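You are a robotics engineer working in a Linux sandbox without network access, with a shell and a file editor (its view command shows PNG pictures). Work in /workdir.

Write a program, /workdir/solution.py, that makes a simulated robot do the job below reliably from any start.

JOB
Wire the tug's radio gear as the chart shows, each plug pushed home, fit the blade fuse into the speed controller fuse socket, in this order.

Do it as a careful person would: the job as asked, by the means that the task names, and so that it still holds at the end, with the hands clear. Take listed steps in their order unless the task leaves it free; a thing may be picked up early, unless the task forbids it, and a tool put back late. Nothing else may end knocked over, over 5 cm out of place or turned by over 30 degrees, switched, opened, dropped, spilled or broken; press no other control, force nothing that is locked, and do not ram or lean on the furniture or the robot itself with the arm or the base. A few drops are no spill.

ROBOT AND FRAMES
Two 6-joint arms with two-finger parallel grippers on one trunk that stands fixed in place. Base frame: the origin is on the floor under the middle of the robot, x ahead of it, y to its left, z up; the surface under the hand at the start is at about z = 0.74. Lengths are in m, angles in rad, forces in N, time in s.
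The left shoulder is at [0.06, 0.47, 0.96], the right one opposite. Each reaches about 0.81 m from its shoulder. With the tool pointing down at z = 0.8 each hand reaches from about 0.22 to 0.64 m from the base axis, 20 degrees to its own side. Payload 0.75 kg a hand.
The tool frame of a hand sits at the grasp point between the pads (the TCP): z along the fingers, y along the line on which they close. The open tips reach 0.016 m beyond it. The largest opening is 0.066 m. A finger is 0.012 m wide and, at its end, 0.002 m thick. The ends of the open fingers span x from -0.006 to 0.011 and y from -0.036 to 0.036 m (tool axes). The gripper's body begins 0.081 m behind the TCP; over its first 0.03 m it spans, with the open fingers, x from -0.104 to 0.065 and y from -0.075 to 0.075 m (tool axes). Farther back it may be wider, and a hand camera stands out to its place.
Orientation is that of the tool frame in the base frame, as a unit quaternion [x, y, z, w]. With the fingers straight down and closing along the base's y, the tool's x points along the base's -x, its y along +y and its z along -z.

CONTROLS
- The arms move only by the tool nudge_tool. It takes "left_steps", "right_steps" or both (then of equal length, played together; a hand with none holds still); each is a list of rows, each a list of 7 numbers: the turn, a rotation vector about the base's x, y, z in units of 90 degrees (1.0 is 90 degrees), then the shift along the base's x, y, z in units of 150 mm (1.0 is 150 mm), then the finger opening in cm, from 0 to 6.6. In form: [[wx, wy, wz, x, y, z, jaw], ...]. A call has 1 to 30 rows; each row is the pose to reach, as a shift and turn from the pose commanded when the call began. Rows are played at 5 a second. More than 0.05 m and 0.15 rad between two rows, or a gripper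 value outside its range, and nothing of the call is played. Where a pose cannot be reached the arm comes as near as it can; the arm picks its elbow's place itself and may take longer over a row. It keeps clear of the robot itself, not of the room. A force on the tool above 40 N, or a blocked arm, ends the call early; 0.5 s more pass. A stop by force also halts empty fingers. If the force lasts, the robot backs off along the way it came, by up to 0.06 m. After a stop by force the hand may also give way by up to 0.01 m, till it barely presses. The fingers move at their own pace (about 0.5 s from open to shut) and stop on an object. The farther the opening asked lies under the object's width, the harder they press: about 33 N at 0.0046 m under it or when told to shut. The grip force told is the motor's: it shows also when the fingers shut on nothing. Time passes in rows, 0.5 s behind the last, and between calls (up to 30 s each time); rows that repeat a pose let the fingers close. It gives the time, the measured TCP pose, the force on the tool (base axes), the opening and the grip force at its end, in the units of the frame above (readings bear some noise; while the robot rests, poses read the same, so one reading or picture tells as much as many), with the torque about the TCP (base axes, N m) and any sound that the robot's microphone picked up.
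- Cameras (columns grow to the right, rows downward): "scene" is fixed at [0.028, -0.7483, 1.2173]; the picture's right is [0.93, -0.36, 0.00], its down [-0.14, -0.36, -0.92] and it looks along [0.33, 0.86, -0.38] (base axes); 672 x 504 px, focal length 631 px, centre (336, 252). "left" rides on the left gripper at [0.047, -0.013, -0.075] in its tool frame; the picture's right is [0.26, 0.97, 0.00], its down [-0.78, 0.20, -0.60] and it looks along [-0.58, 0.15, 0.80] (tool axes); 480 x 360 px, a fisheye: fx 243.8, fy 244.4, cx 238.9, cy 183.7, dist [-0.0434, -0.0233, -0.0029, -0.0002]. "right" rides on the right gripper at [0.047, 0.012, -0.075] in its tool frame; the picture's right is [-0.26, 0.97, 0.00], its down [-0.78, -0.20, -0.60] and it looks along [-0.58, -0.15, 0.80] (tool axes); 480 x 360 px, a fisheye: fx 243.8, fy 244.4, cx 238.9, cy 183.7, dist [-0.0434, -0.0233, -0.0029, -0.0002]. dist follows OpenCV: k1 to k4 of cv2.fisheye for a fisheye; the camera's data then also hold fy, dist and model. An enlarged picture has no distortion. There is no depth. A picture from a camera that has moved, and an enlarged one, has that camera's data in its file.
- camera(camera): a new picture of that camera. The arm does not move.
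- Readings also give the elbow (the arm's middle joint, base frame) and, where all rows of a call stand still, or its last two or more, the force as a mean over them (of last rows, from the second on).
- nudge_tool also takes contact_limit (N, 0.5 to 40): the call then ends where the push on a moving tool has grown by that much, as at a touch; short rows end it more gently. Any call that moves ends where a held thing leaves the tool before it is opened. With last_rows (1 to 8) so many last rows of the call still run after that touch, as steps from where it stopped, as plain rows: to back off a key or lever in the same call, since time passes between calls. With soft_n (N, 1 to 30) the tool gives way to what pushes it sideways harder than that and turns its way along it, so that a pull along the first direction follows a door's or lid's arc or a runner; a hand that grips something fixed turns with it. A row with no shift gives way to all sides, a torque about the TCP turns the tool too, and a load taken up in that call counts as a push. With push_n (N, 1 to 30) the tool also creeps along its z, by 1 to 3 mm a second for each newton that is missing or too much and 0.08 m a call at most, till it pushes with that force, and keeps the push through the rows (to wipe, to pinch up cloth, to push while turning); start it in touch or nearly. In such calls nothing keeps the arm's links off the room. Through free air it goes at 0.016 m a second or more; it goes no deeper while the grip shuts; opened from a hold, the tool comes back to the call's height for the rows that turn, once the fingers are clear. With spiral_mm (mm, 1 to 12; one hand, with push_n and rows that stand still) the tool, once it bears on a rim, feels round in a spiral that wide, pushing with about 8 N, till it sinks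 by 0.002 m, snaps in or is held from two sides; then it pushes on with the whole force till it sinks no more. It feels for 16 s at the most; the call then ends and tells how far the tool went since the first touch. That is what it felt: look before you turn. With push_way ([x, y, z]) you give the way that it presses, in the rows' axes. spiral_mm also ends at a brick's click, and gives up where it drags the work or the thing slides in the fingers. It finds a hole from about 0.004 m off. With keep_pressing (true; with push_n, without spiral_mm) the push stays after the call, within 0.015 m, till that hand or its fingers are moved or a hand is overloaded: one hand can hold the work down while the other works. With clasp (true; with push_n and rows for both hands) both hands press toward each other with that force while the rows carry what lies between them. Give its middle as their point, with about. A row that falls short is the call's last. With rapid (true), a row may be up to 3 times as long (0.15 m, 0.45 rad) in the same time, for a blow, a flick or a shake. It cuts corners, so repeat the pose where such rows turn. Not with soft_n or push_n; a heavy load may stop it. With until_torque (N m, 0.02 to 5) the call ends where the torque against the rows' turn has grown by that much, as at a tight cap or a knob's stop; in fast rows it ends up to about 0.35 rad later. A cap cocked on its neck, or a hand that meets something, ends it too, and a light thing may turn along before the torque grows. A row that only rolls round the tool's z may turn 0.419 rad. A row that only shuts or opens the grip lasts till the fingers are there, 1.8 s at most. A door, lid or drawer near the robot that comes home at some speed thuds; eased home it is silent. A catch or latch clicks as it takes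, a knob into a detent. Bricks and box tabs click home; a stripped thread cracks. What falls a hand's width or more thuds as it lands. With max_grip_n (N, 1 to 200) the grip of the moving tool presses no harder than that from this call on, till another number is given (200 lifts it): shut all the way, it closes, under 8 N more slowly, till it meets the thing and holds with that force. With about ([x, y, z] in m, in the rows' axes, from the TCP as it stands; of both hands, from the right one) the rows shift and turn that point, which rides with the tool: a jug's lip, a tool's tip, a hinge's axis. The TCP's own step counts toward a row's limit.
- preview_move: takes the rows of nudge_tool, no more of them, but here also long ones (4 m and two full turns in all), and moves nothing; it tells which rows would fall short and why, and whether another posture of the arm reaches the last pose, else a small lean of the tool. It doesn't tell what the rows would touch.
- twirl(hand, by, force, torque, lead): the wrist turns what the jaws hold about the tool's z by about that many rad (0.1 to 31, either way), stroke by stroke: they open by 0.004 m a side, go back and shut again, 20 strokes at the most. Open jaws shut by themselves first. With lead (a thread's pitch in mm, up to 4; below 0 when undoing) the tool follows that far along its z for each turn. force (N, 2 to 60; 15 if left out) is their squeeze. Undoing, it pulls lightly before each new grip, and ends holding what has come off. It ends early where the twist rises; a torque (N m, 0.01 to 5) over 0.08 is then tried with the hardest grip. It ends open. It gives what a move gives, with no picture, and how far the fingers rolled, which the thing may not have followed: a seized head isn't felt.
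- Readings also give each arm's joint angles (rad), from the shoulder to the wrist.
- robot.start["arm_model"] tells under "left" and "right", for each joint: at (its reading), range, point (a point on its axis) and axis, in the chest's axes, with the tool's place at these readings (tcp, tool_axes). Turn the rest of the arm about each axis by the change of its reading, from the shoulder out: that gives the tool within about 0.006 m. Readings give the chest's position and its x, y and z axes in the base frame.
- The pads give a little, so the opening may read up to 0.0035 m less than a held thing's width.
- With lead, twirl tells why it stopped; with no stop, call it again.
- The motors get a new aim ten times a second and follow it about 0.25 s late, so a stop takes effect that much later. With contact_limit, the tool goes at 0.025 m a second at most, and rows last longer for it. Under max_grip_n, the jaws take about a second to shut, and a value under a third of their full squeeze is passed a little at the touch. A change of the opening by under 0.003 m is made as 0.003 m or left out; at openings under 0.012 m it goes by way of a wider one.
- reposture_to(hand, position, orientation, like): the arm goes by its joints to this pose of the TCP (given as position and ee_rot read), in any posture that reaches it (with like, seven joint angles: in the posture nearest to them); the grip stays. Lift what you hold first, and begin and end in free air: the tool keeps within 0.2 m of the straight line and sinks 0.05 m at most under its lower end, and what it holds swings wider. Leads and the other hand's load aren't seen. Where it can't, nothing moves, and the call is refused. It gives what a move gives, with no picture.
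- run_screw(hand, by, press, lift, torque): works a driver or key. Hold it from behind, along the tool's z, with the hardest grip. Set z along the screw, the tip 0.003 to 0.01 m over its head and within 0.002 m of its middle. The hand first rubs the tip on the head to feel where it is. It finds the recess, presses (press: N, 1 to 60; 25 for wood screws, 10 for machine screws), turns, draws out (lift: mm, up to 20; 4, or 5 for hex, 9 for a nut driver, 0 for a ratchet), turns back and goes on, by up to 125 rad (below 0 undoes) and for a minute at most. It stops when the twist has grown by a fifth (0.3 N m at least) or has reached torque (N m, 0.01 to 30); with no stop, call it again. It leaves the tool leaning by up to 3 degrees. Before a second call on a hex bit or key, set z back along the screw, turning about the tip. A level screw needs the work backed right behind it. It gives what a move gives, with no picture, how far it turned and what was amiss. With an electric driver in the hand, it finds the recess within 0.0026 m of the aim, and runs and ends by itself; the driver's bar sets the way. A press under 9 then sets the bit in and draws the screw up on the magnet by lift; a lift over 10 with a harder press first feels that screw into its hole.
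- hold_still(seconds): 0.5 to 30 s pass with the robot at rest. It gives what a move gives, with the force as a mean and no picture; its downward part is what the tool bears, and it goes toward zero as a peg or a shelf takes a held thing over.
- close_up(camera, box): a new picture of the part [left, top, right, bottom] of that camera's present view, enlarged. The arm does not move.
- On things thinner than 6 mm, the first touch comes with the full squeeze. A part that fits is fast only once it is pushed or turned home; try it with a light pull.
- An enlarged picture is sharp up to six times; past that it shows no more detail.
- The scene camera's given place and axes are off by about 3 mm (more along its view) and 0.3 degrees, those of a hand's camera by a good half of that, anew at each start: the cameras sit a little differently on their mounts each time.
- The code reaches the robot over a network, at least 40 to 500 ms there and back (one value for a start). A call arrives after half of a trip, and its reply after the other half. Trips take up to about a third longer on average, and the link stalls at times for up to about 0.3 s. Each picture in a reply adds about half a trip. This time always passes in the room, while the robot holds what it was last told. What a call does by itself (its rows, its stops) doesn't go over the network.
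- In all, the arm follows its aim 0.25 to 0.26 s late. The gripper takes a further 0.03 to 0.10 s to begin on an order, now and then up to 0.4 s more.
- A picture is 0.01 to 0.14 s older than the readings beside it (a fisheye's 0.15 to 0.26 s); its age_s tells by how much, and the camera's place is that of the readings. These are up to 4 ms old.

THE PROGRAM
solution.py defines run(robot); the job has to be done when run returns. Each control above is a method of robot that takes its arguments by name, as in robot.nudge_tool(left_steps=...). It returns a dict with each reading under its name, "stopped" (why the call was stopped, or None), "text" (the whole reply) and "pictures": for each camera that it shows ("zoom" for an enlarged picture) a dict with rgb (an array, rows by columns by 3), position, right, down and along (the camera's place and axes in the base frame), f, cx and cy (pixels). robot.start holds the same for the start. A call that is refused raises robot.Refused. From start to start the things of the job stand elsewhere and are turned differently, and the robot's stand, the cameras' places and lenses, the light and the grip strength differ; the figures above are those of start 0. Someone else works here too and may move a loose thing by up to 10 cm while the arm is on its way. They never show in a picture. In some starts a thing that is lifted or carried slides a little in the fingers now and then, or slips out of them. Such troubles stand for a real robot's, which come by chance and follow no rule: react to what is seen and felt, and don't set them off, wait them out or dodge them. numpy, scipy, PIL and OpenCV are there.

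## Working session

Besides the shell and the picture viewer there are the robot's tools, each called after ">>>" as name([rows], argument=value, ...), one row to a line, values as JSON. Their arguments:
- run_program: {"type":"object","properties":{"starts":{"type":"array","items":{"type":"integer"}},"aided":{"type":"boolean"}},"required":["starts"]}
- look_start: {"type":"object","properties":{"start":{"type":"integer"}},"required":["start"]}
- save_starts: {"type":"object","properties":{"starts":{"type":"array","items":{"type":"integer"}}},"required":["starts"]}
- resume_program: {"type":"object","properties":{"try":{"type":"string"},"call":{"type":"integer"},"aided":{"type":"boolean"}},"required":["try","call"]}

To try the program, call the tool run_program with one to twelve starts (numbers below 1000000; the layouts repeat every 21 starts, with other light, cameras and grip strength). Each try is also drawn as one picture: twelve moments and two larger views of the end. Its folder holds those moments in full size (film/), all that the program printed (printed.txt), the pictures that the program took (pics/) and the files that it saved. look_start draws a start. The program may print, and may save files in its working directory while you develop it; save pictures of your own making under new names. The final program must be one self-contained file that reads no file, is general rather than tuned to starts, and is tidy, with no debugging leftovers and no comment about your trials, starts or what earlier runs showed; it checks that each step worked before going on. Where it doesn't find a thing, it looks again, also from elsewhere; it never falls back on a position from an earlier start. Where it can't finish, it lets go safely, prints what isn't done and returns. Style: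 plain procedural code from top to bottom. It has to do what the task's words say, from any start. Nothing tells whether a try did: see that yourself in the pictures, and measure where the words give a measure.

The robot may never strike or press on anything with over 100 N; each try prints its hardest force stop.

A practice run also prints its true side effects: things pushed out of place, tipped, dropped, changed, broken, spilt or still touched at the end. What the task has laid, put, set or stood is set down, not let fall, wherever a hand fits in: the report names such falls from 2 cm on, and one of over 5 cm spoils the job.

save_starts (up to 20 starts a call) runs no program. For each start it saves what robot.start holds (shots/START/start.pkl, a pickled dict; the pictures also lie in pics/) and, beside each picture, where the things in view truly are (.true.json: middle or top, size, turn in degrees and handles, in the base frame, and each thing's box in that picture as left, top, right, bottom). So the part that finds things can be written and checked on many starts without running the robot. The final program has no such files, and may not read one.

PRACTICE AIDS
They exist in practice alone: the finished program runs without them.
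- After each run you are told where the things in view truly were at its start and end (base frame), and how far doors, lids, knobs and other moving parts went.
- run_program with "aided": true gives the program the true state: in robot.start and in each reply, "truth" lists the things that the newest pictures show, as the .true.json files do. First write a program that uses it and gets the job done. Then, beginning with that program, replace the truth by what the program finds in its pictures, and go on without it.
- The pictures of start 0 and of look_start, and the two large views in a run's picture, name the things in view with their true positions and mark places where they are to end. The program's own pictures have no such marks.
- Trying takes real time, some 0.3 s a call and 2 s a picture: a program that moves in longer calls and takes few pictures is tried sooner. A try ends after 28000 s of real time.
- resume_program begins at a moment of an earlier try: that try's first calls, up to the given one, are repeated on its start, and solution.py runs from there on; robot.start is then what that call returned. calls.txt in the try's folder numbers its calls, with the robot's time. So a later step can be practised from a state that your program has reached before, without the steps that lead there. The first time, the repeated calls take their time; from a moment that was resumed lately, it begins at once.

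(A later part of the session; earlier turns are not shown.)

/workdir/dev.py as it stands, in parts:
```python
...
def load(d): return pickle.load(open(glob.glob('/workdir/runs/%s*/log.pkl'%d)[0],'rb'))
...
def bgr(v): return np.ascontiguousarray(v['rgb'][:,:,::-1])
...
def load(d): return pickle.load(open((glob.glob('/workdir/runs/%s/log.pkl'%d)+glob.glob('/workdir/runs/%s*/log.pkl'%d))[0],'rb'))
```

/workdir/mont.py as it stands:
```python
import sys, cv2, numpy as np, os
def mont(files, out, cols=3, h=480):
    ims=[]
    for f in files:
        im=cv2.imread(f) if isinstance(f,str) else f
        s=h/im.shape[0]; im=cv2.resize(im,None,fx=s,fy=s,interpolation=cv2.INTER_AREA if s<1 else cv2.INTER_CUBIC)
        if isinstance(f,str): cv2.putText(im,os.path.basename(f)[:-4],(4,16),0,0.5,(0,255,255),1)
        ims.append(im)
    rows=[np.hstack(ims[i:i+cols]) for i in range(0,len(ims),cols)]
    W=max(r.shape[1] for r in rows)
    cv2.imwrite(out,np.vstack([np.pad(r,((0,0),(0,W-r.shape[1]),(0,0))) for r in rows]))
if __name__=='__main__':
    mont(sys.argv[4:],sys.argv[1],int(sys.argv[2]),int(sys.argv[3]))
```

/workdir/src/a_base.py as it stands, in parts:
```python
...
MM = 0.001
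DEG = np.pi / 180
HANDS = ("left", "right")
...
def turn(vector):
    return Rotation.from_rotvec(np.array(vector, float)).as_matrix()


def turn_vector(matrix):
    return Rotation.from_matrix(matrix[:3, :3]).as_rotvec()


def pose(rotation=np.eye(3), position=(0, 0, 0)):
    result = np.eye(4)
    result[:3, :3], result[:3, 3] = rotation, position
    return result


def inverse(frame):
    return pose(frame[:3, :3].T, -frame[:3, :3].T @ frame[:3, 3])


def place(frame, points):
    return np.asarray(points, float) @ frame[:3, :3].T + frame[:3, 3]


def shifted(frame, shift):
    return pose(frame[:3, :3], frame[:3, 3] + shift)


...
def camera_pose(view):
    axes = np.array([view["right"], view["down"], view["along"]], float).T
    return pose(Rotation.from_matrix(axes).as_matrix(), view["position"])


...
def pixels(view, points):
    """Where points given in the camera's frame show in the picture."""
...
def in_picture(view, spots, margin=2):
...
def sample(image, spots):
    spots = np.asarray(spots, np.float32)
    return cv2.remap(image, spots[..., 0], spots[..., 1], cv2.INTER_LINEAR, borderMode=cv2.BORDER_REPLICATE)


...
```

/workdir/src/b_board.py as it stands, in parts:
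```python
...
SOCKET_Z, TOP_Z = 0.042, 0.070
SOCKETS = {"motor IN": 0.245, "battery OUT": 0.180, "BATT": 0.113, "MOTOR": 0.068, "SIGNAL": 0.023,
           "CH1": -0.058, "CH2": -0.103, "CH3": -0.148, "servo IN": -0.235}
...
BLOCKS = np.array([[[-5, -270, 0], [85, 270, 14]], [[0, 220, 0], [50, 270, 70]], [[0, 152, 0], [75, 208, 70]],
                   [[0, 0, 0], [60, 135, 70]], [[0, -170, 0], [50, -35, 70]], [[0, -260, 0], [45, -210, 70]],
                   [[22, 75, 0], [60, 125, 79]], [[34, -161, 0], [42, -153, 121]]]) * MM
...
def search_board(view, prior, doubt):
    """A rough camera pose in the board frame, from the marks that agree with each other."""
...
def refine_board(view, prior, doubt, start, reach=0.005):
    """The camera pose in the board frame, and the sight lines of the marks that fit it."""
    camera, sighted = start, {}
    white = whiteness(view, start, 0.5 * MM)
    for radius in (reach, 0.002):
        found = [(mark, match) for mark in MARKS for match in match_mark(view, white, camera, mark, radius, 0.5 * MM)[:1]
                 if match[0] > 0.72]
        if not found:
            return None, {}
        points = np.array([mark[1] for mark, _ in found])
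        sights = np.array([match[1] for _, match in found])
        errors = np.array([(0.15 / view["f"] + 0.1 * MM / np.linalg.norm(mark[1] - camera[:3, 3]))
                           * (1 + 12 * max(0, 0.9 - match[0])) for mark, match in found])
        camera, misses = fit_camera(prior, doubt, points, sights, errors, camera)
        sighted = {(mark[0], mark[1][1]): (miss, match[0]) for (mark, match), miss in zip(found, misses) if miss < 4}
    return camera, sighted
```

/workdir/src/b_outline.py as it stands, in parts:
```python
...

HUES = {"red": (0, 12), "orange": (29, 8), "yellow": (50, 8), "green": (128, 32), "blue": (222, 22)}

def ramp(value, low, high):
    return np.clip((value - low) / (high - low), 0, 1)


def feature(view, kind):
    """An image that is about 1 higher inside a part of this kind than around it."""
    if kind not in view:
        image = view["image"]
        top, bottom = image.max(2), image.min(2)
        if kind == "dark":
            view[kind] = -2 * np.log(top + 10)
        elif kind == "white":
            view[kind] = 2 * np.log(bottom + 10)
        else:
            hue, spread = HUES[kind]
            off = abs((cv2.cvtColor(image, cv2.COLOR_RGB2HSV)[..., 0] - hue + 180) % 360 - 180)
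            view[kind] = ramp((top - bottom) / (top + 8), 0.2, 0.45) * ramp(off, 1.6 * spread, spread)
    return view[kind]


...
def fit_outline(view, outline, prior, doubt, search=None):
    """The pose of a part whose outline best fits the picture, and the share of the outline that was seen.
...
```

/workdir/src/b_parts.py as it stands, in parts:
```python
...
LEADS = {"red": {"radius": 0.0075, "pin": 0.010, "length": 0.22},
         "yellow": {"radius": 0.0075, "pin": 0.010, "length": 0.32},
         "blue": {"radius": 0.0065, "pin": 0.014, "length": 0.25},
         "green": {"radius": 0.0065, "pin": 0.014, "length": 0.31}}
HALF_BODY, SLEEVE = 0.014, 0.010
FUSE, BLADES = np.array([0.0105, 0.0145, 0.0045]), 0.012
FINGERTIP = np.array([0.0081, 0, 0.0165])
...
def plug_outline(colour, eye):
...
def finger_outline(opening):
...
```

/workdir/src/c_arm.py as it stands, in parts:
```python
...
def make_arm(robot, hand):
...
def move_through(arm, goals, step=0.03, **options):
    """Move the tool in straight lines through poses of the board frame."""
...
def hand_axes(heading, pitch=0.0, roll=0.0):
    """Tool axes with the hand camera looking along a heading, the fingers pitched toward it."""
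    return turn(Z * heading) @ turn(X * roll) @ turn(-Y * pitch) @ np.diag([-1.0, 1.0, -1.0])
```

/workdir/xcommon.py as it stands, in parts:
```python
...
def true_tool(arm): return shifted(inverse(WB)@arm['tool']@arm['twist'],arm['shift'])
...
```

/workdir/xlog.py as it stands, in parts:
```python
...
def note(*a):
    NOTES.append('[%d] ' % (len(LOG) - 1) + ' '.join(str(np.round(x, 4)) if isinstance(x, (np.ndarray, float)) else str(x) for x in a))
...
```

View /workdir/tmp/m1.png

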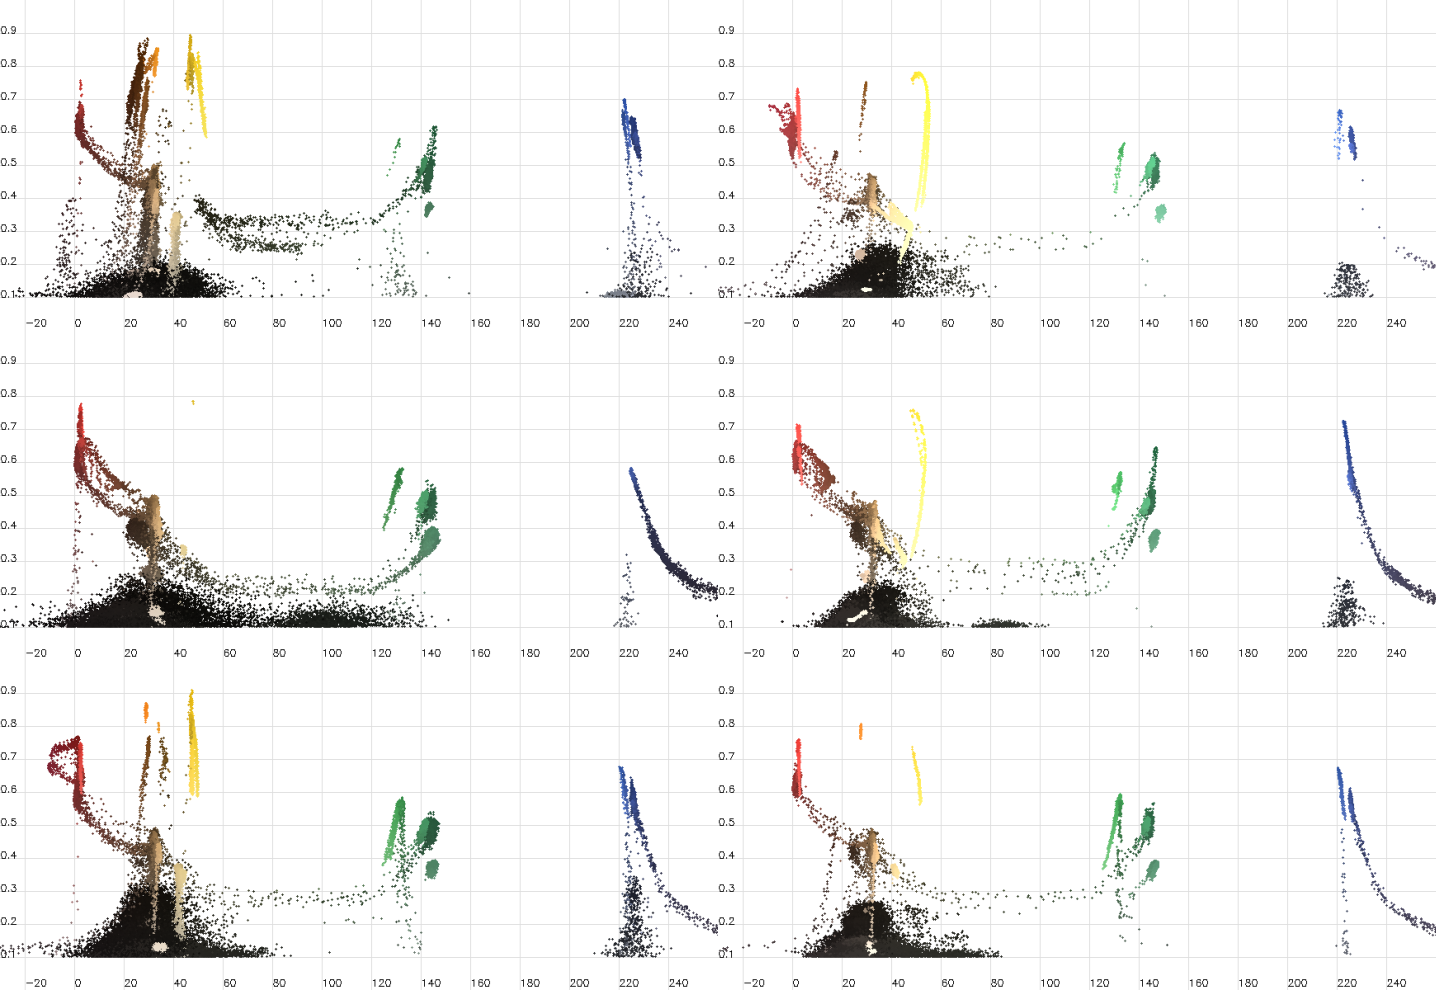

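```bash
cd /workdir; python3 - <<'E'
s=open('src/b_outline.py').read()
s=s.replace('''HUES = {"red": (0, 12), "orange": (29, 8), "yellow": (50, 8), "green": (128, 32), "blue": (222, 22)}''','''# Hue and its spread in degrees, and the least saturation.
HUES = {"red": (1, 9, 0.25), "orange": (29, 7, 0.48), "yellow": (51, 6, 0.3), "green": (127, 8, 0.2),
        "blue": (221, 10, 0.22)}''')
s=s.replace("hue, spread = HUES[kind]","hue, spread, pale = HUES[kind]").replace("ramp((top - bottom) / (top + 8), 0.2, 0.45) * ramp(off, 1.6 * spread, spread)","ramp((top - bottom) / (top + 8), pale, pale + 0.18) * ramp(off, 1.7 * spread, spread)")
open('src/b_outline.py','w').write(s)
s=open('src/b_parts.py').read()
s+='''

def finger_corners(opening, heights):
    """Corners of the two fingers' sections at heights above the tips, in the tool frame."""
    return np.array([[[x, side * y, FINGERTIP[2] - h] for h in heights
                      for x in (FINGERTIP[0] + 0.2 * h, -0.0015 - 0.365 * h)
                      for y in (opening / 2, opening / 2 + 0.0021 + 0.442 * h)] for side in (-1, 1)])


def box_corners(box):
    return np.array(list(itertools.product(*np.transpose(box))))


def seated_block(colour, socket):
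    radius = LEADS[colour]["radius"]
    return np.array([[-2 * HALF_BODY - SLEEVE, -radius, -radius], [0, radius, radius]]) + [0, SOCKETS[socket], SOCKET_Z]
'''
open('src/b_parts.py','w').write(s)
s=open('src/b_board.py').read()
s=s.replace('''        sighted = {(mark[0], mark[1][1]): (miss, match[0]) for (mark, match), miss in zip(found, misses) if miss < 4}
    return camera, sighted''','''    return camera, np.count_nonzero(misses < 4)''').replace("    camera, sighted = start, {}\n","    camera = start\n").replace("return None, {}","return start, 0").replace("and the sight lines of the marks that fit it","and the number of marks that fit it")
open('src/b_board.py','w').write(s)
E
cat > src/d_sight.py <<'E'


# ---------------------------------------------------------------- looking

TABLE = 0.74
TABLE_GRID = np.stack(np.meshgrid(np.arange(-0.38, 0, MM), np.arange(-0.44, 0.44, MM), [0], indexing="ij"), -1)[:, :, 0]


def photograph(arm, target, size):
    """An enlarged picture from a hand's camera, reaching about size around a point of the board frame."""
    aim = place(inverse(true_tool(arm) @ arm["mount"]), target)
    half = np.clip(arm["lens"]["f"] * np.arctan(size / np.linalg.norm(aim)), 28, 170)
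    height, width = arm["lens"]["rgb"].shape[:2]
    middle = np.clip(pixels(arm["lens"], aim), half, [width - half, height - half])
    box = [int(edge) for edge in (*(middle - half), *(middle + half))]
    view = dict(arm["robot"].close_up(camera=arm["hand"], box=box)["pictures"]["zoom"])
    creep = view["position"] - place(arm["tool"], arm["mount"][:3, 3])
    read = shifted(arm["tool"], creep)
    view["mount"] = pose(position=-arm["offset"]) @ inverse(read) @ camera_pose(view)
    view["pose"], view["opening"] = true_tool(arm, read) @ view["mount"], arm["opening"]
    view["image"] = cv2.GaussianBlur(view["rgb"] * arm["gains"], (0, 0), 0.8)
    return view


def calibrate_hand(arm):
    """Balance the camera's colours on the grey table, and find where the fingertips are before it."""
    view = photograph(arm, place(true_tool(arm), FINGERTIP), 0.055)
    colours = view["rgb"].reshape(-1, 3).astype(np.float32)
    top, bottom = colours.max(1), colours.min(1)
    grey = colours[(top > 90) & (top < 250) & (bottom > 0.7 * top)]
    balance = np.median(grey / grey.mean(1, keepdims=True), 0)
    arm["gains"] = 1 / balance
    tool = view["pose"] @ inverse(view["mount"])
    fingers, seen = fit_outline(view, lambda eye: finger_outline(view["opening"]), tool,
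                                [1e-4] * 3 + [0.004] * 3, {k: (0.006, 9) for k in (3, 4, 5)})
    if seen > 0.6:
        arm["offset"] = arm["offset"] + place(inverse(tool), fingers[:3, 3])
    return seen > 0.6


def sight_board(view, doubt, prior=None):
    """The camera's pose in the board frame as the marks on the gear tell it, or None."""
    prior = view["pose"] if prior is None else prior
    rough = search_board(view, prior, doubt)
    if rough is None:
        return None
    camera, marks = refine_board(view, prior, doubt, rough)
    return camera if marks >= 5 else None


def calibrate_arm(arm, view, camera):
    """Make the arm's readings agree with the camera pose found for its picture."""
    believed, tool = view["pose"] @ inverse(view["mount"]), camera @ inverse(view["mount"])
    arm["twist"] = arm["twist"] @ pose(believed[:3, :3].T @ tool[:3, :3])
    arm["frame"] = shifted(arm["frame"], tool[:3, 3] - believed[:3, 3])
    view["pose"] = camera


def find_gear(arm):
    """Find the red speed controller, and from it the board frame. Until then the arm works in the base frame."""
    grid = np.stack(np.meshgrid(np.arange(0.3, 0.75, 0.004), np.arange(-0.5, 0.5, 0.004), [TABLE + 0.055]), -1)[:, :, 0]
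    view = photograph(arm, place(true_tool(arm), [-0.07, 0, 0.3]), 0.25)
    spots = pixels(view, place(inverse(view["pose"]), grid))
    red = (sample(feature(view, "red"), spots) > 0.5) & in_picture(view, spots)
    red = cv2.morphologyEx(cv2.morphologyEx(red.astype(np.uint8), cv2.MORPH_CLOSE, disc(3)), cv2.MORPH_OPEN, disc(7))
    count, labels = cv2.connectedComponents(red)
    for blob in sorted((labels == k for k in range(1, count)), key=np.sum, reverse=True):
        origin = grid[blob].mean(0) - [0.012, 0.0675, 0.055]
        camera = sight_board(view, (3 * DEG, 0.012), shifted(view["pose"], -origin))
        if camera is not None:
            calibrate_arm(arm, view, camera)
            return True
    return False


def disc(size):
    return cv2.getStructuringElement(cv2.MORPH_ELLIPSE, (size, size))


def obstacles(seated):
    return np.array([*BLOCKS, *(seated_block(colour, socket) for socket, colour in seated.items())])


def mask_view(view, seated):
    """Note where in a picture the table is not hidden by the fingers, the gear or the plugs in it."""
    fingers = place(inverse(view["mount"]), finger_corners(view["opening"], [-0.001, 0.07]))
    blocks = [place(inverse(view["pose"]), box_corners(block + [[-0.002], [0.002]])) for block in obstacles(seated)]
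    hidden = np.zeros(view["rgb"].shape[:2], np.uint8)
    for corners in [*fingers, *blocks]:
        if corners[:, 2].max() > 0.02:
            spots = pixels(view, np.maximum(corners, [-1, -1, 0.01]))
            cv2.fillConvexPoly(hidden, cv2.convexHull(spots.astype(np.int32)), 1)
    view["open"] = 1 - cv2.dilate(hidden, disc(7)).astype(np.float32)


def look_up(view, image, points):
    """What an image of a view shows at points of the board frame, and 0 where they are hidden."""
    spots = pixels(view, place(inverse(view["pose"]), points))
    flat = spots.reshape(-1, spots.shape[-2], 2)
    return sample(image * view["open"], flat).reshape(spots.shape[:-1]) * in_picture(view, spots)


def blackness(view):
    if "black" not in view:
        top = view["image"].max(2)
        table = np.percentile(top[view["open"] > 0.5], 60)
        view["black"] = ramp(top / np.float32(table), 0.5, 0.36).astype(np.float32)
    return view["black"]


def blobs(view, colour, height, width):
    """The points of the patches of a colour that are at least a width across, on a level above the table."""
    maps = {name: look_up(view, feature(view, name), TABLE_GRID + height * Z) > 0.5 for name in {colour, *LEADS}}
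    own = maps.pop(colour).astype(np.uint8)
    own |= cv2.morphologyEx(own, cv2.MORPH_CLOSE, disc(11)) & cv2.dilate(np.any(list(maps.values()), 0).astype(np.uint8), disc(3))
    own = cv2.morphologyEx(cv2.morphologyEx(own, cv2.MORPH_CLOSE, disc(3)), cv2.MORPH_OPEN, disc(int(width / MM) | 1))
    count, labels = cv2.connectedComponents(own)
    return [TABLE_GRID[labels == k] + height * Z for k in range(1, count)]


def lying(points):
    """A level frame in the middle of the points, with x along their length."""
    along = np.linalg.eigh(np.cov(points[:, :2].T))[1][:, 1]
    return pose(turn(Z * np.arctan2(along[1], along[0])), points.mean(0))


def find_plugs(view, colour):
    """The plugs of a colour that lie on the table: (pose, share of the outline seen)."""
    def cable_side(plug):
        sleeve = place(plug, np.outer(np.linspace(-0.017, -0.022, 6), X))
        cable = place(plug, [[[x, y, 0] for y in np.linspace(-0.005, 0.005, 11)] for x in np.linspace(-0.026, -0.033, 8)])
        return look_up(view, blackness(view), sleeve).mean() + look_up(view, feature(view, colour), cable).max(1).mean()

    found = []
    for points in blobs(view, colour, LEADS[colour]["radius"], 0.008):
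        if 150 < len(points) < 1000:
            plug = max((lying(points) @ pose(turn(Z * way)) for way in (0, np.pi)), key=cable_side)
            plug, seen = fit_outline(view, lambda eye: plug_outline(colour, eye), plug,
                                     [1e-4, 0.06, 0.3, 0.01, 0.01, 0.003], {2: (0.3, 7), 3: (0.004, 5), 4: (0.002, 3)})
            if seen > 0.45 and cable_side(plug) > 0.5:
                found.append((plug, seen))
    return found


def blade_contrast(view, fuse):
    """How much the places of the fuse's blades stand out, in shades of grey, from what is around them."""
    across = np.array([-0.0135, -0.0105, -0.0055, -0.0025, 0.0025, 0.0055, 0.0105, 0.0135])
    sides = [[[x, y, 0] for x in FUSE[0] + np.linspace(0.004, 0.011, 8)] for y in across]
    ends = [[[FUSE[0] + BLADES + dx, side * y, 0] for y in np.linspace(0.005, 0.011, 8)]
            for side in (-1, 1) for dx in (-0.0015, 0.0015)]
    points = place(fuse, sides + ends)
    grey = np.log(look_up(view, view["image"].mean(2), points) + 10)
    plain = np.prod([1 - look_up(view, feature(view, name), points) for name in HUES], 0) * (grey > 3)
    return (np.minimum(abs(grey[::2] - grey[1::2]), 0.2) * plain[::2] * plain[1::2]).mean()


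def find_fuses(view):
    found = []
    for points in blobs(view, "orange", FUSE[2], 0.01):
        if 350 < len(points) < 1100:
            middle, _, angle = cv2.minAreaRect((points[:, :2] / MM).astype(np.float32))
            fits = [fit_outline(view, fuse_outline, pose(turn(Z * (angle * DEG + way)), [*np.multiply(middle, MM), FUSE[2]]),
                                [0.06, 0.06, 0.3, 0.01, 0.01, 0.003], {2: (0.2, 5)}) for way in (0, np.pi / 2)]
            fuse, seen = max(fits, key=lambda fit: fit[1])
            if seen > 0.5:
                found.append((max((fuse, fuse @ pose(turn(Z * np.pi))), key=lambda way: blade_contrast(view, way)), seen))
    return found


def find_parts(view, kind):
    return find_fuses(view) if kind == "orange" else find_plugs(view, kind)


def crossings(view):
    """Pairs (under, over) of a lead and what lies across it."""
    maps = {name: (look_up(view, feature(view, name), TABLE_GRID + 0.003 * Z) > 0.5).astype(np.uint8) for name in HUES}
    pairs = set()
    for under in LEADS:
        gaps = cv2.morphologyEx(maps[under], cv2.MORPH_CLOSE, disc(41)) & ~cv2.dilate(maps[under], disc(3))
        pairs |= {(under, over) for over in HUES if over != under and (gaps & maps[over]).sum() > 2}
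    return pairs


def gaze(position, target):
    """A tool pose from which the hand camera sees a target between the open fingers' tips and the picture's edge."""
    sight = target - position - [-0.05, 0, 0.07]
    return pose(hand_axes(0, np.arctan2(sight[0], -sight[2]) - 13 * DEG, np.arctan2(sight[1], -sight[2])), position)


def perch(arm):
    """The pose, high over its half of the table, where an arm looks on and is out of the other's way."""
    side = -arm["side"]
    position = place(arm["frame"], [0.28, side * 0.17, TABLE + 0.42])
    position[1] = side * max(side * position[1], 0.13)
    return gaze(position, np.array([-0.15, side * 0.17, 0]))


def take_stock(views, kinds):
    """The loose parts in the views, each with the view that shows it best."""
    parts = []
    found = [{"kind": kind, "pose": part, "seen": seen, "view": view}
             for view in views for kind in kinds for part, seen in find_parts(view, kind)]
    for part in sorted(found, key=lambda part: np.linalg.norm((part["pose"] - part["view"]["pose"])[:3, 3]) - 0.3 * part["seen"]):
        twins = [other for other in parts if other["kind"] == part["kind"]]
        if all(np.linalg.norm((part["pose"] - other["pose"])[:2, 3]) > 0.02 for other in twins):
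            parts.append(part)
    return parts
E
cat > x6.py <<'E'
def main(robot):
    A=[make_arm(robot,h) for h in HANDS]
    for a in A:
        s=-a['side']
        move_through(a,[pose(hand_axes(0,-10*DEG),[0.30,0.17*s,1.02])],0.045)
    for a in A:
        s=-a['side']
        note('hand',calibrate_hand(a),a['offset']/MM,a['gains'])
        move_through(a,[pose(hand_axes(0,32*DEG),[0.30,0.17*s,1.02])],0.045)
        note('gear',find_gear(a),turn_vector(a['twist'])/DEG,a['frame'][:3,3])
        for y,roll in ((0.2,0),(0.06,20)):
            move_through(a,[pose(hand_axes(0,20*DEG,-s*roll*DEG),[-0.07,y*s,0.13])])
            v=photograph(a,np.array([0,y*s,0.05]),0.09); c=sight_board(v,(2*DEG,0.004))
            if c is not None: calibrate_arm(a,v,c)
            note('low',c is not None,turn_vector(a['twist'])/DEG,a['frame'][:3,3])
        move_through(a,[perch(a)],0.045)
    V=[]
    for a in A:
        v=photograph(a,np.array([-0.14,-0.17*a['side'],0]),0.22); c=sight_board(v,(1.5*DEG,0.003))
        if c is not None: note('perch',turn_vector(inverse(v['pose'])@c)/DEG,(c-v['pose'])[:3,3]/MM); v['pose']=c
        mask_view(v,{}); V.append(v); note(crossings(v))
    for p in take_stock(V,list(HUES)): note(p['kind'],p['pose'][:3,3],np.degrees(np.arctan2(p['pose'][1,0],p['pose'][0,0])),round(p['seen'],2))
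    pickle.dump([{k:v[k] for k in v if k not in HUES} for v in V],open('views.pkl','wb'))
E
echo > xcommon.py; ./mk x6.py
```

```text
(no output)
```

>>> run_program(starts=[1,8,12], aided=true)

```text
start 1: the program ran to its end; ended at 34 s after 20 calls; force stops 0; side effects: none; picture: runs/019_start1/film.png
truly, at the start (base frame, m): red lead middle [0.418, 0.146, 0.743]; red plug middle [0.369, 0.267, 0.747], turned -160.0 degrees; red plug middle [0.472, 0.026, 0.747], turned 22.0 degrees; yellow lead middle [0.232, 0.087, 0.743]; yellow plug middle [0.214, 0.268, 0.747], turned -1.0 degrees; yellow plug middle [0.251, -0.094, 0.747], turned 2.0 degrees; blue lead middle [0.44, 0.073, 0.744]; blue plug middle [0.395, 0.216, 0.746], turned 26.0 degrees; blue plug middle [0.466, -0.073, 0.746], turned -172.0 degrees; green lead middle [0.428, 0.17, 0.745]; green plug middle [0.439, 0.348, 0.746], turned -3.0 degrees; green plug middle [0.415, -0.009, 0.746], turned 177.0 degrees; blade fuse middle [0.313, 0.34, 0.744], turned -58.0 degrees; propeller nozzle middle [0.315, -0.31, 0.758], turned -90.0 degrees; new propeller middle [0.455, -0.3, 0.757], turned -90.0 degrees
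truly, at the end (base frame, m): red lead middle [0.418, 0.146, 0.743]; red plug middle [0.369, 0.267, 0.747], turned -160.0 degrees; red plug middle [0.472, 0.026, 0.747], turned 22.0 degrees; yellow lead middle [0.232, 0.087, 0.743]; yellow plug middle [0.214, 0.268, 0.747], turned -1.0 degrees; yellow plug middle [0.251, -0.094, 0.747], turned 2.0 degrees; blue lead middle [0.44, 0.073, 0.744]; blue plug middle [0.395, 0.216, 0.746], turned 26.0 degrees; blue plug middle [0.466, -0.073, 0.746], turned -172.0 degrees; green lead middle [0.428, 0.17, 0.745]; green plug middle [0.439, 0.348, 0.746], turned -3.0 degrees; green plug middle [0.415, -0.009, 0.746], turned 177.0 degrees; blade fuse middle [0.313, 0.34, 0.744], turned -58.0 degrees; propeller nozzle middle [0.315, -0.31, 0.758], turned -90.0 degrees

start 8: the program ran to its end; ended at 31 s after 20 calls; force stops 0; side effects: none; picture: runs/019_start8/film.png
truly, at the start (base frame, m): red lead middle [0.383, -0.09, 0.743]; red plug middle [0.363, 0.038, 0.747], turned -175.0 degrees; red plug middle [0.412, -0.217, 0.747], turned 7.0 degrees; yellow lead middle [0.23, -0.163, 0.743]; yellow plug middle [0.234, 0.018, 0.747], turned -8.0 degrees; yellow plug middle [0.226, -0.345, 0.747], turned -5.0 degrees; blue lead middle [0.438, -0.185, 0.743]; blue plug middle [0.434, -0.036, 0.746], turned -178.0 degrees; blue plug middle [0.44, -0.334, 0.746], turned 1.0 degrees; green lead middle [0.39, -0.026, 0.744]; green plug middle [0.403, 0.151, 0.746], turned -169.0 degrees; green plug middle [0.355, -0.202, 0.746], turned -7.0 degrees; blade fuse middle [0.263, 0.15, 0.744], turned 66.0 degrees; new propeller middle [0.455, -0.5, 0.757], turned -90.0 degrees; propeller nozzle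 middle [0.315, -0.51, 0.758], turned -90.0 degrees; wiring chart middle [0.731, -0.128, 0.873], turned -89.0 degrees
truly, at the end (base frame, m): red lead middle [0.383, -0.09, 0.743]; red plug middle [0.363, 0.038, 0.747], turned -175.0 degrees; red plug middle [0.412, -0.217, 0.747], turned 7.0 degrees; yellow lead middle [0.23, -0.163, 0.743]; yellow plug middle [0.234, 0.018, 0.747], turned -8.0 degrees; yellow plug middle [0.226, -0.345, 0.747], turned -5.0 degrees; blue lead middle [0.438, -0.185, 0.743]; blue plug middle [0.434, -0.036, 0.746], turned -178.0 degrees; blue plug middle [0.44, -0.334, 0.746], turned 1.0 degrees; green lead middle [0.39, -0.026, 0.744]; green plug middle [0.403, 0.151, 0.746], turned -169.0 degrees; green plug middle [0.355, -0.202, 0.746], turned -7.0 degrees; blade fuse middle [0.263, 0.15, 0.744], turned 66.0 degrees

start 12: the program ran to its end; ended at 32 s after 20 calls; force stops 0; side effects: none; picture: runs/019_start12/film.png
truly, at the start (base frame, m): red lead middle [0.419, 0.142, 0.743]; red plug middle [0.367, 0.264, 0.747], turned 20.0 degrees; red plug middle [0.47, 0.021, 0.747], turned -52.0 degrees; yellow lead middle [0.226, 0.16, 0.743]; yellow plug middle [0.227, 0.341, 0.747], turned -7.0 degrees; yellow plug middle [0.226, -0.022, 0.747], turned -4.0 degrees; blue lead middle [0.422, -0.116, 0.743]; blue plug middle [0.427, 0.033, 0.746], turned 178.0 degrees; blue plug middle [0.416, -0.265, 0.746], turned -3.0 degrees; green lead middle [0.353, 0.07, 0.743]; green plug middle [0.321, 0.246, 0.746], turned 10.0 degrees; green plug middle [0.387, -0.106, 0.746], turned -169.0 degrees; blade fuse middle [0.41, 0.168, 0.747], turned -165.0 degrees; propeller nozzle middle [0.315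, -0.41, 0.758], turned -90.0 degrees; new propeller middle [0.455, -0.4, 0.757], turned -90.0 degrees; wiring chart middle [0.736, -0.003, 0.873], turned -94.0 degrees
truly, at the end (base frame, m): red lead middle [0.419, 0.142, 0.743]; red plug middle [0.367, 0.264, 0.747], turned 20.0 degrees; red plug middle [0.47, 0.021, 0.747], turned -52.0 degrees; yellow lead middle [0.226, 0.16, 0.743]; yellow plug middle [0.227, 0.341, 0.747], turned -7.0 degrees; yellow plug middle [0.226, -0.022, 0.747], turned -4.0 degrees; blue lead middle [0.422, -0.116, 0.743]; blue plug middle [0.427, 0.033, 0.746], turned 178.0 degrees; blue plug middle [0.416, -0.265, 0.746], turned -3.0 degrees; green lead middle [0.353, 0.07, 0.743]; green plug middle [0.321, 0.246, 0.746], turned 10.0 degrees; green plug middle [0.387, -0.106, 0.746], turned -169.0 degrees; blade fuse middle [0.41, 0.168, 0.747], turned -165.0 degrees
```

```bash
cd /workdir; ./last 3
```

```text
runs/019_start1
[3] hand True [-1.1827 -1.1663  1.312 ] [1.0214 0.9921 0.9877]
[5] gear True [ 0.2641  1.8762 -3.7474] [-0.5192 -0.0957 -0.7436]
[7] low True [ 1.0229 -0.1025 -4.6357] [-0.5171 -0.0972 -0.7412]
[9] low True [ 1.0731  0.6181 -4.8488] [-0.513  -0.096  -0.7385]
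[11] hand True [-3.7241  0.9706  0.7262] [0.9959 0.9947 1.0103]
[13] gear True [-0.2095  0.5522  0.5548] [-0.5183 -0.0995 -0.7399]
[15] low False [-0.2095  0.5522  0.5548] [-0.5183 -0.0995 -0.7399]
[17] low True [-0.4555  0.0478  0.8256] [-0.5164 -0.1009 -0.7392]
[19] perch [ 0.9543 -2.008   2.212 ] [-5.5558 -0.8326 -0.9019]
[19] {('red', 'blue')}
[20] perch [ 0.2766  0.7716 -0.6032] [-3.0046  0.6312 -0.3775]
[20] set()
[20] yellow [-0.3011  0.168   0.0046] 96.0788 1.0
[20] yellow [-0.2639 -0.1935  0.004 ] -84.2278 1.0
[20] red [-0.1458  0.1667  0.0072] 107.6968 1.0
[20] orange [-0.2061  0.2388 -0.0007] 31.1015 1.0
[20] blue [-0.1189  0.1136  0.0063] 116.2669 0.97
[20] green [-0.0763  0.2454  0.0072] 86.7061 0.99
[20] blue [-0.0494 -0.1712  0.006 ] -82.182 1.0
[20] green [-0.1    -0.1071  0.0067] -94.3701 0.97
[20] red [-0.042  -0.0733  0.0062] -65.6194 1.0
real 26 s
runs/019_start12
[3] hand True [0.3626 1.1893 1.0535] [1.0765 0.992  0.9412]
[5] gear True [-0.3301  0.1644  0.7333] [-0.5196  0.0023 -0.7449]
[7] low True [ 0.0693 -0.2741  0.2337] [-0.5166  0.0029 -0.7414]
[9] low True [0.0711 0.5845 0.0576] [-0.5135  0.0038 -0.7406]
[11] hand True [ 1.6228 -1.2545  2.4299] [1.0524 0.9907 0.9615]
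[13] gear True [ 1.4773 -2.4863 -4.7768] [-0.5097  0.0019 -0.7369]
[15] low False [ 1.4773 -2.4863 -4.7768] [-0.5097  0.0019 -0.7369]
[17] low True [ 1.1554 -1.1149 -6.1698] [-0.5161  0.0007 -0.7434]
[19] perch [ 0.0937 -1.0307  1.1614] [-5.7656 -1.3205 -0.26  ]
[19] set()
[20] perch [-1.5552 -2.6354  2.3305] [ 0.4462  1.4461 -0.9064]
[20] set()
[20] green [-0.1936  0.2439  0.0066] 99.8777 1.0
[20] green [-0.1289 -0.1041  0.0068] -79.6525 1.0
[20] red [-0.1474  0.2642  0.0059] 113.5163 1.0
[20] orange [-0.105   0.1737  0.0033] -74.4695 1.0
[20] yellow [-0.2889 -0.0219  0.0023] -89.9756 0.94
[20] blue [-0.0988 -0.2625  0.0058] -91.1224 0.97
[20] blue [-0.0877  0.0312  0.0065] 88.269 1.0
[20] yellow [-0.288   0.3419  0.0049] 90.0938 0.92
[20] red [-0.0443  0.0217  0.0062] -66.2256 1.0
real 25 s
runs/019_start8
[3] hand True [-1.1969 -2.4201  2.3087] [1.059  1.     0.9476]
[5] gear True [-0.6483  1.505  -4.0381] [-0.5157  0.1067 -0.7431]
[7] low True [-0.3919  0.6367 -4.5544] [-0.515   0.1045 -0.7419]
[9] low True [-0.0478  1.5268 -4.4515] [-0.5115  0.1053 -0.7402]
[11] hand True [ 1.3102 -0.2471  0.1711] [1.0161 1.0019 0.9832]
[13] gear True [ 1.3297 -0.3978 -5.8792] [-0.5141  0.0972 -0.7426]
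[15] low False [ 1.3297 -0.3978 -5.8792] [-0.5141  0.0972 -0.7426]
[17] low True [ 0.8341 -0.204  -5.7168] [-0.5152  0.0983 -0.7422]
[19] perch [ 0.0998 -1.3662  0.8162] [-6.5325  0.8482 -0.2263]
[19] set()
[20] perch [ 0.0637 -0.1624 -0.073 ] [-2.0393  1.1594  0.2763]
[20] {('red', 'green')}
[20] green [-0.1598 -0.1002  0.0064] -96.3502 1.0
[20] orange [-0.2458  0.2475  0.0041] 156.0996 0.95
[20] red [-0.1017 -0.1173  0.0057] -80.3773 1.0
[20] green [-0.1122  0.2487  0.0071] 101.2647 0.98
[20] red [-0.1517  0.1379  0.0064] 90.5416 1.0
[20] blue [-0.0747 -0.2311  0.0063] -87.2384 1.0
[20] yellow [-0.288  -0.2455  0.004 ] -91.1955 0.87
[20] yellow [-0.2807  0.1179  0.0036] 88.8333 0.91
[20] blue [-0.0808  0.0622  0.0057] 90.5391 0.99
real 25 s
```

```bash
cd /workdir; cat > t11.py <<'E'
from dev import *
ims=[];tops=[]
for s in (1,8):
    V=pickle.load(open(f'runs/019_start{s}/views.pkl','rb'))
    for v in V:
        ims.append(bgr(v)); print(round(v['f']))
        t=np.dstack([look_up(v,v['image'][...,k],TABLE_GRID+0.003*Z) for k in (2,1,0)])
        tops.append(np.clip(t,0,255).astype(np.uint8)[::-1,::-1].copy())
mont(ims,'tmp/m1.png',4,440); mont(tops,'tmp/m2.png',2,380)
a,b=cv2.imread('tmp/m1.png'),cv2.imread('tmp/m2.png'); cv2.imwrite('tmp/m1.png',np.vstack([a,b]))
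E
./py t11.py
```

```text
407
420
411
404
```

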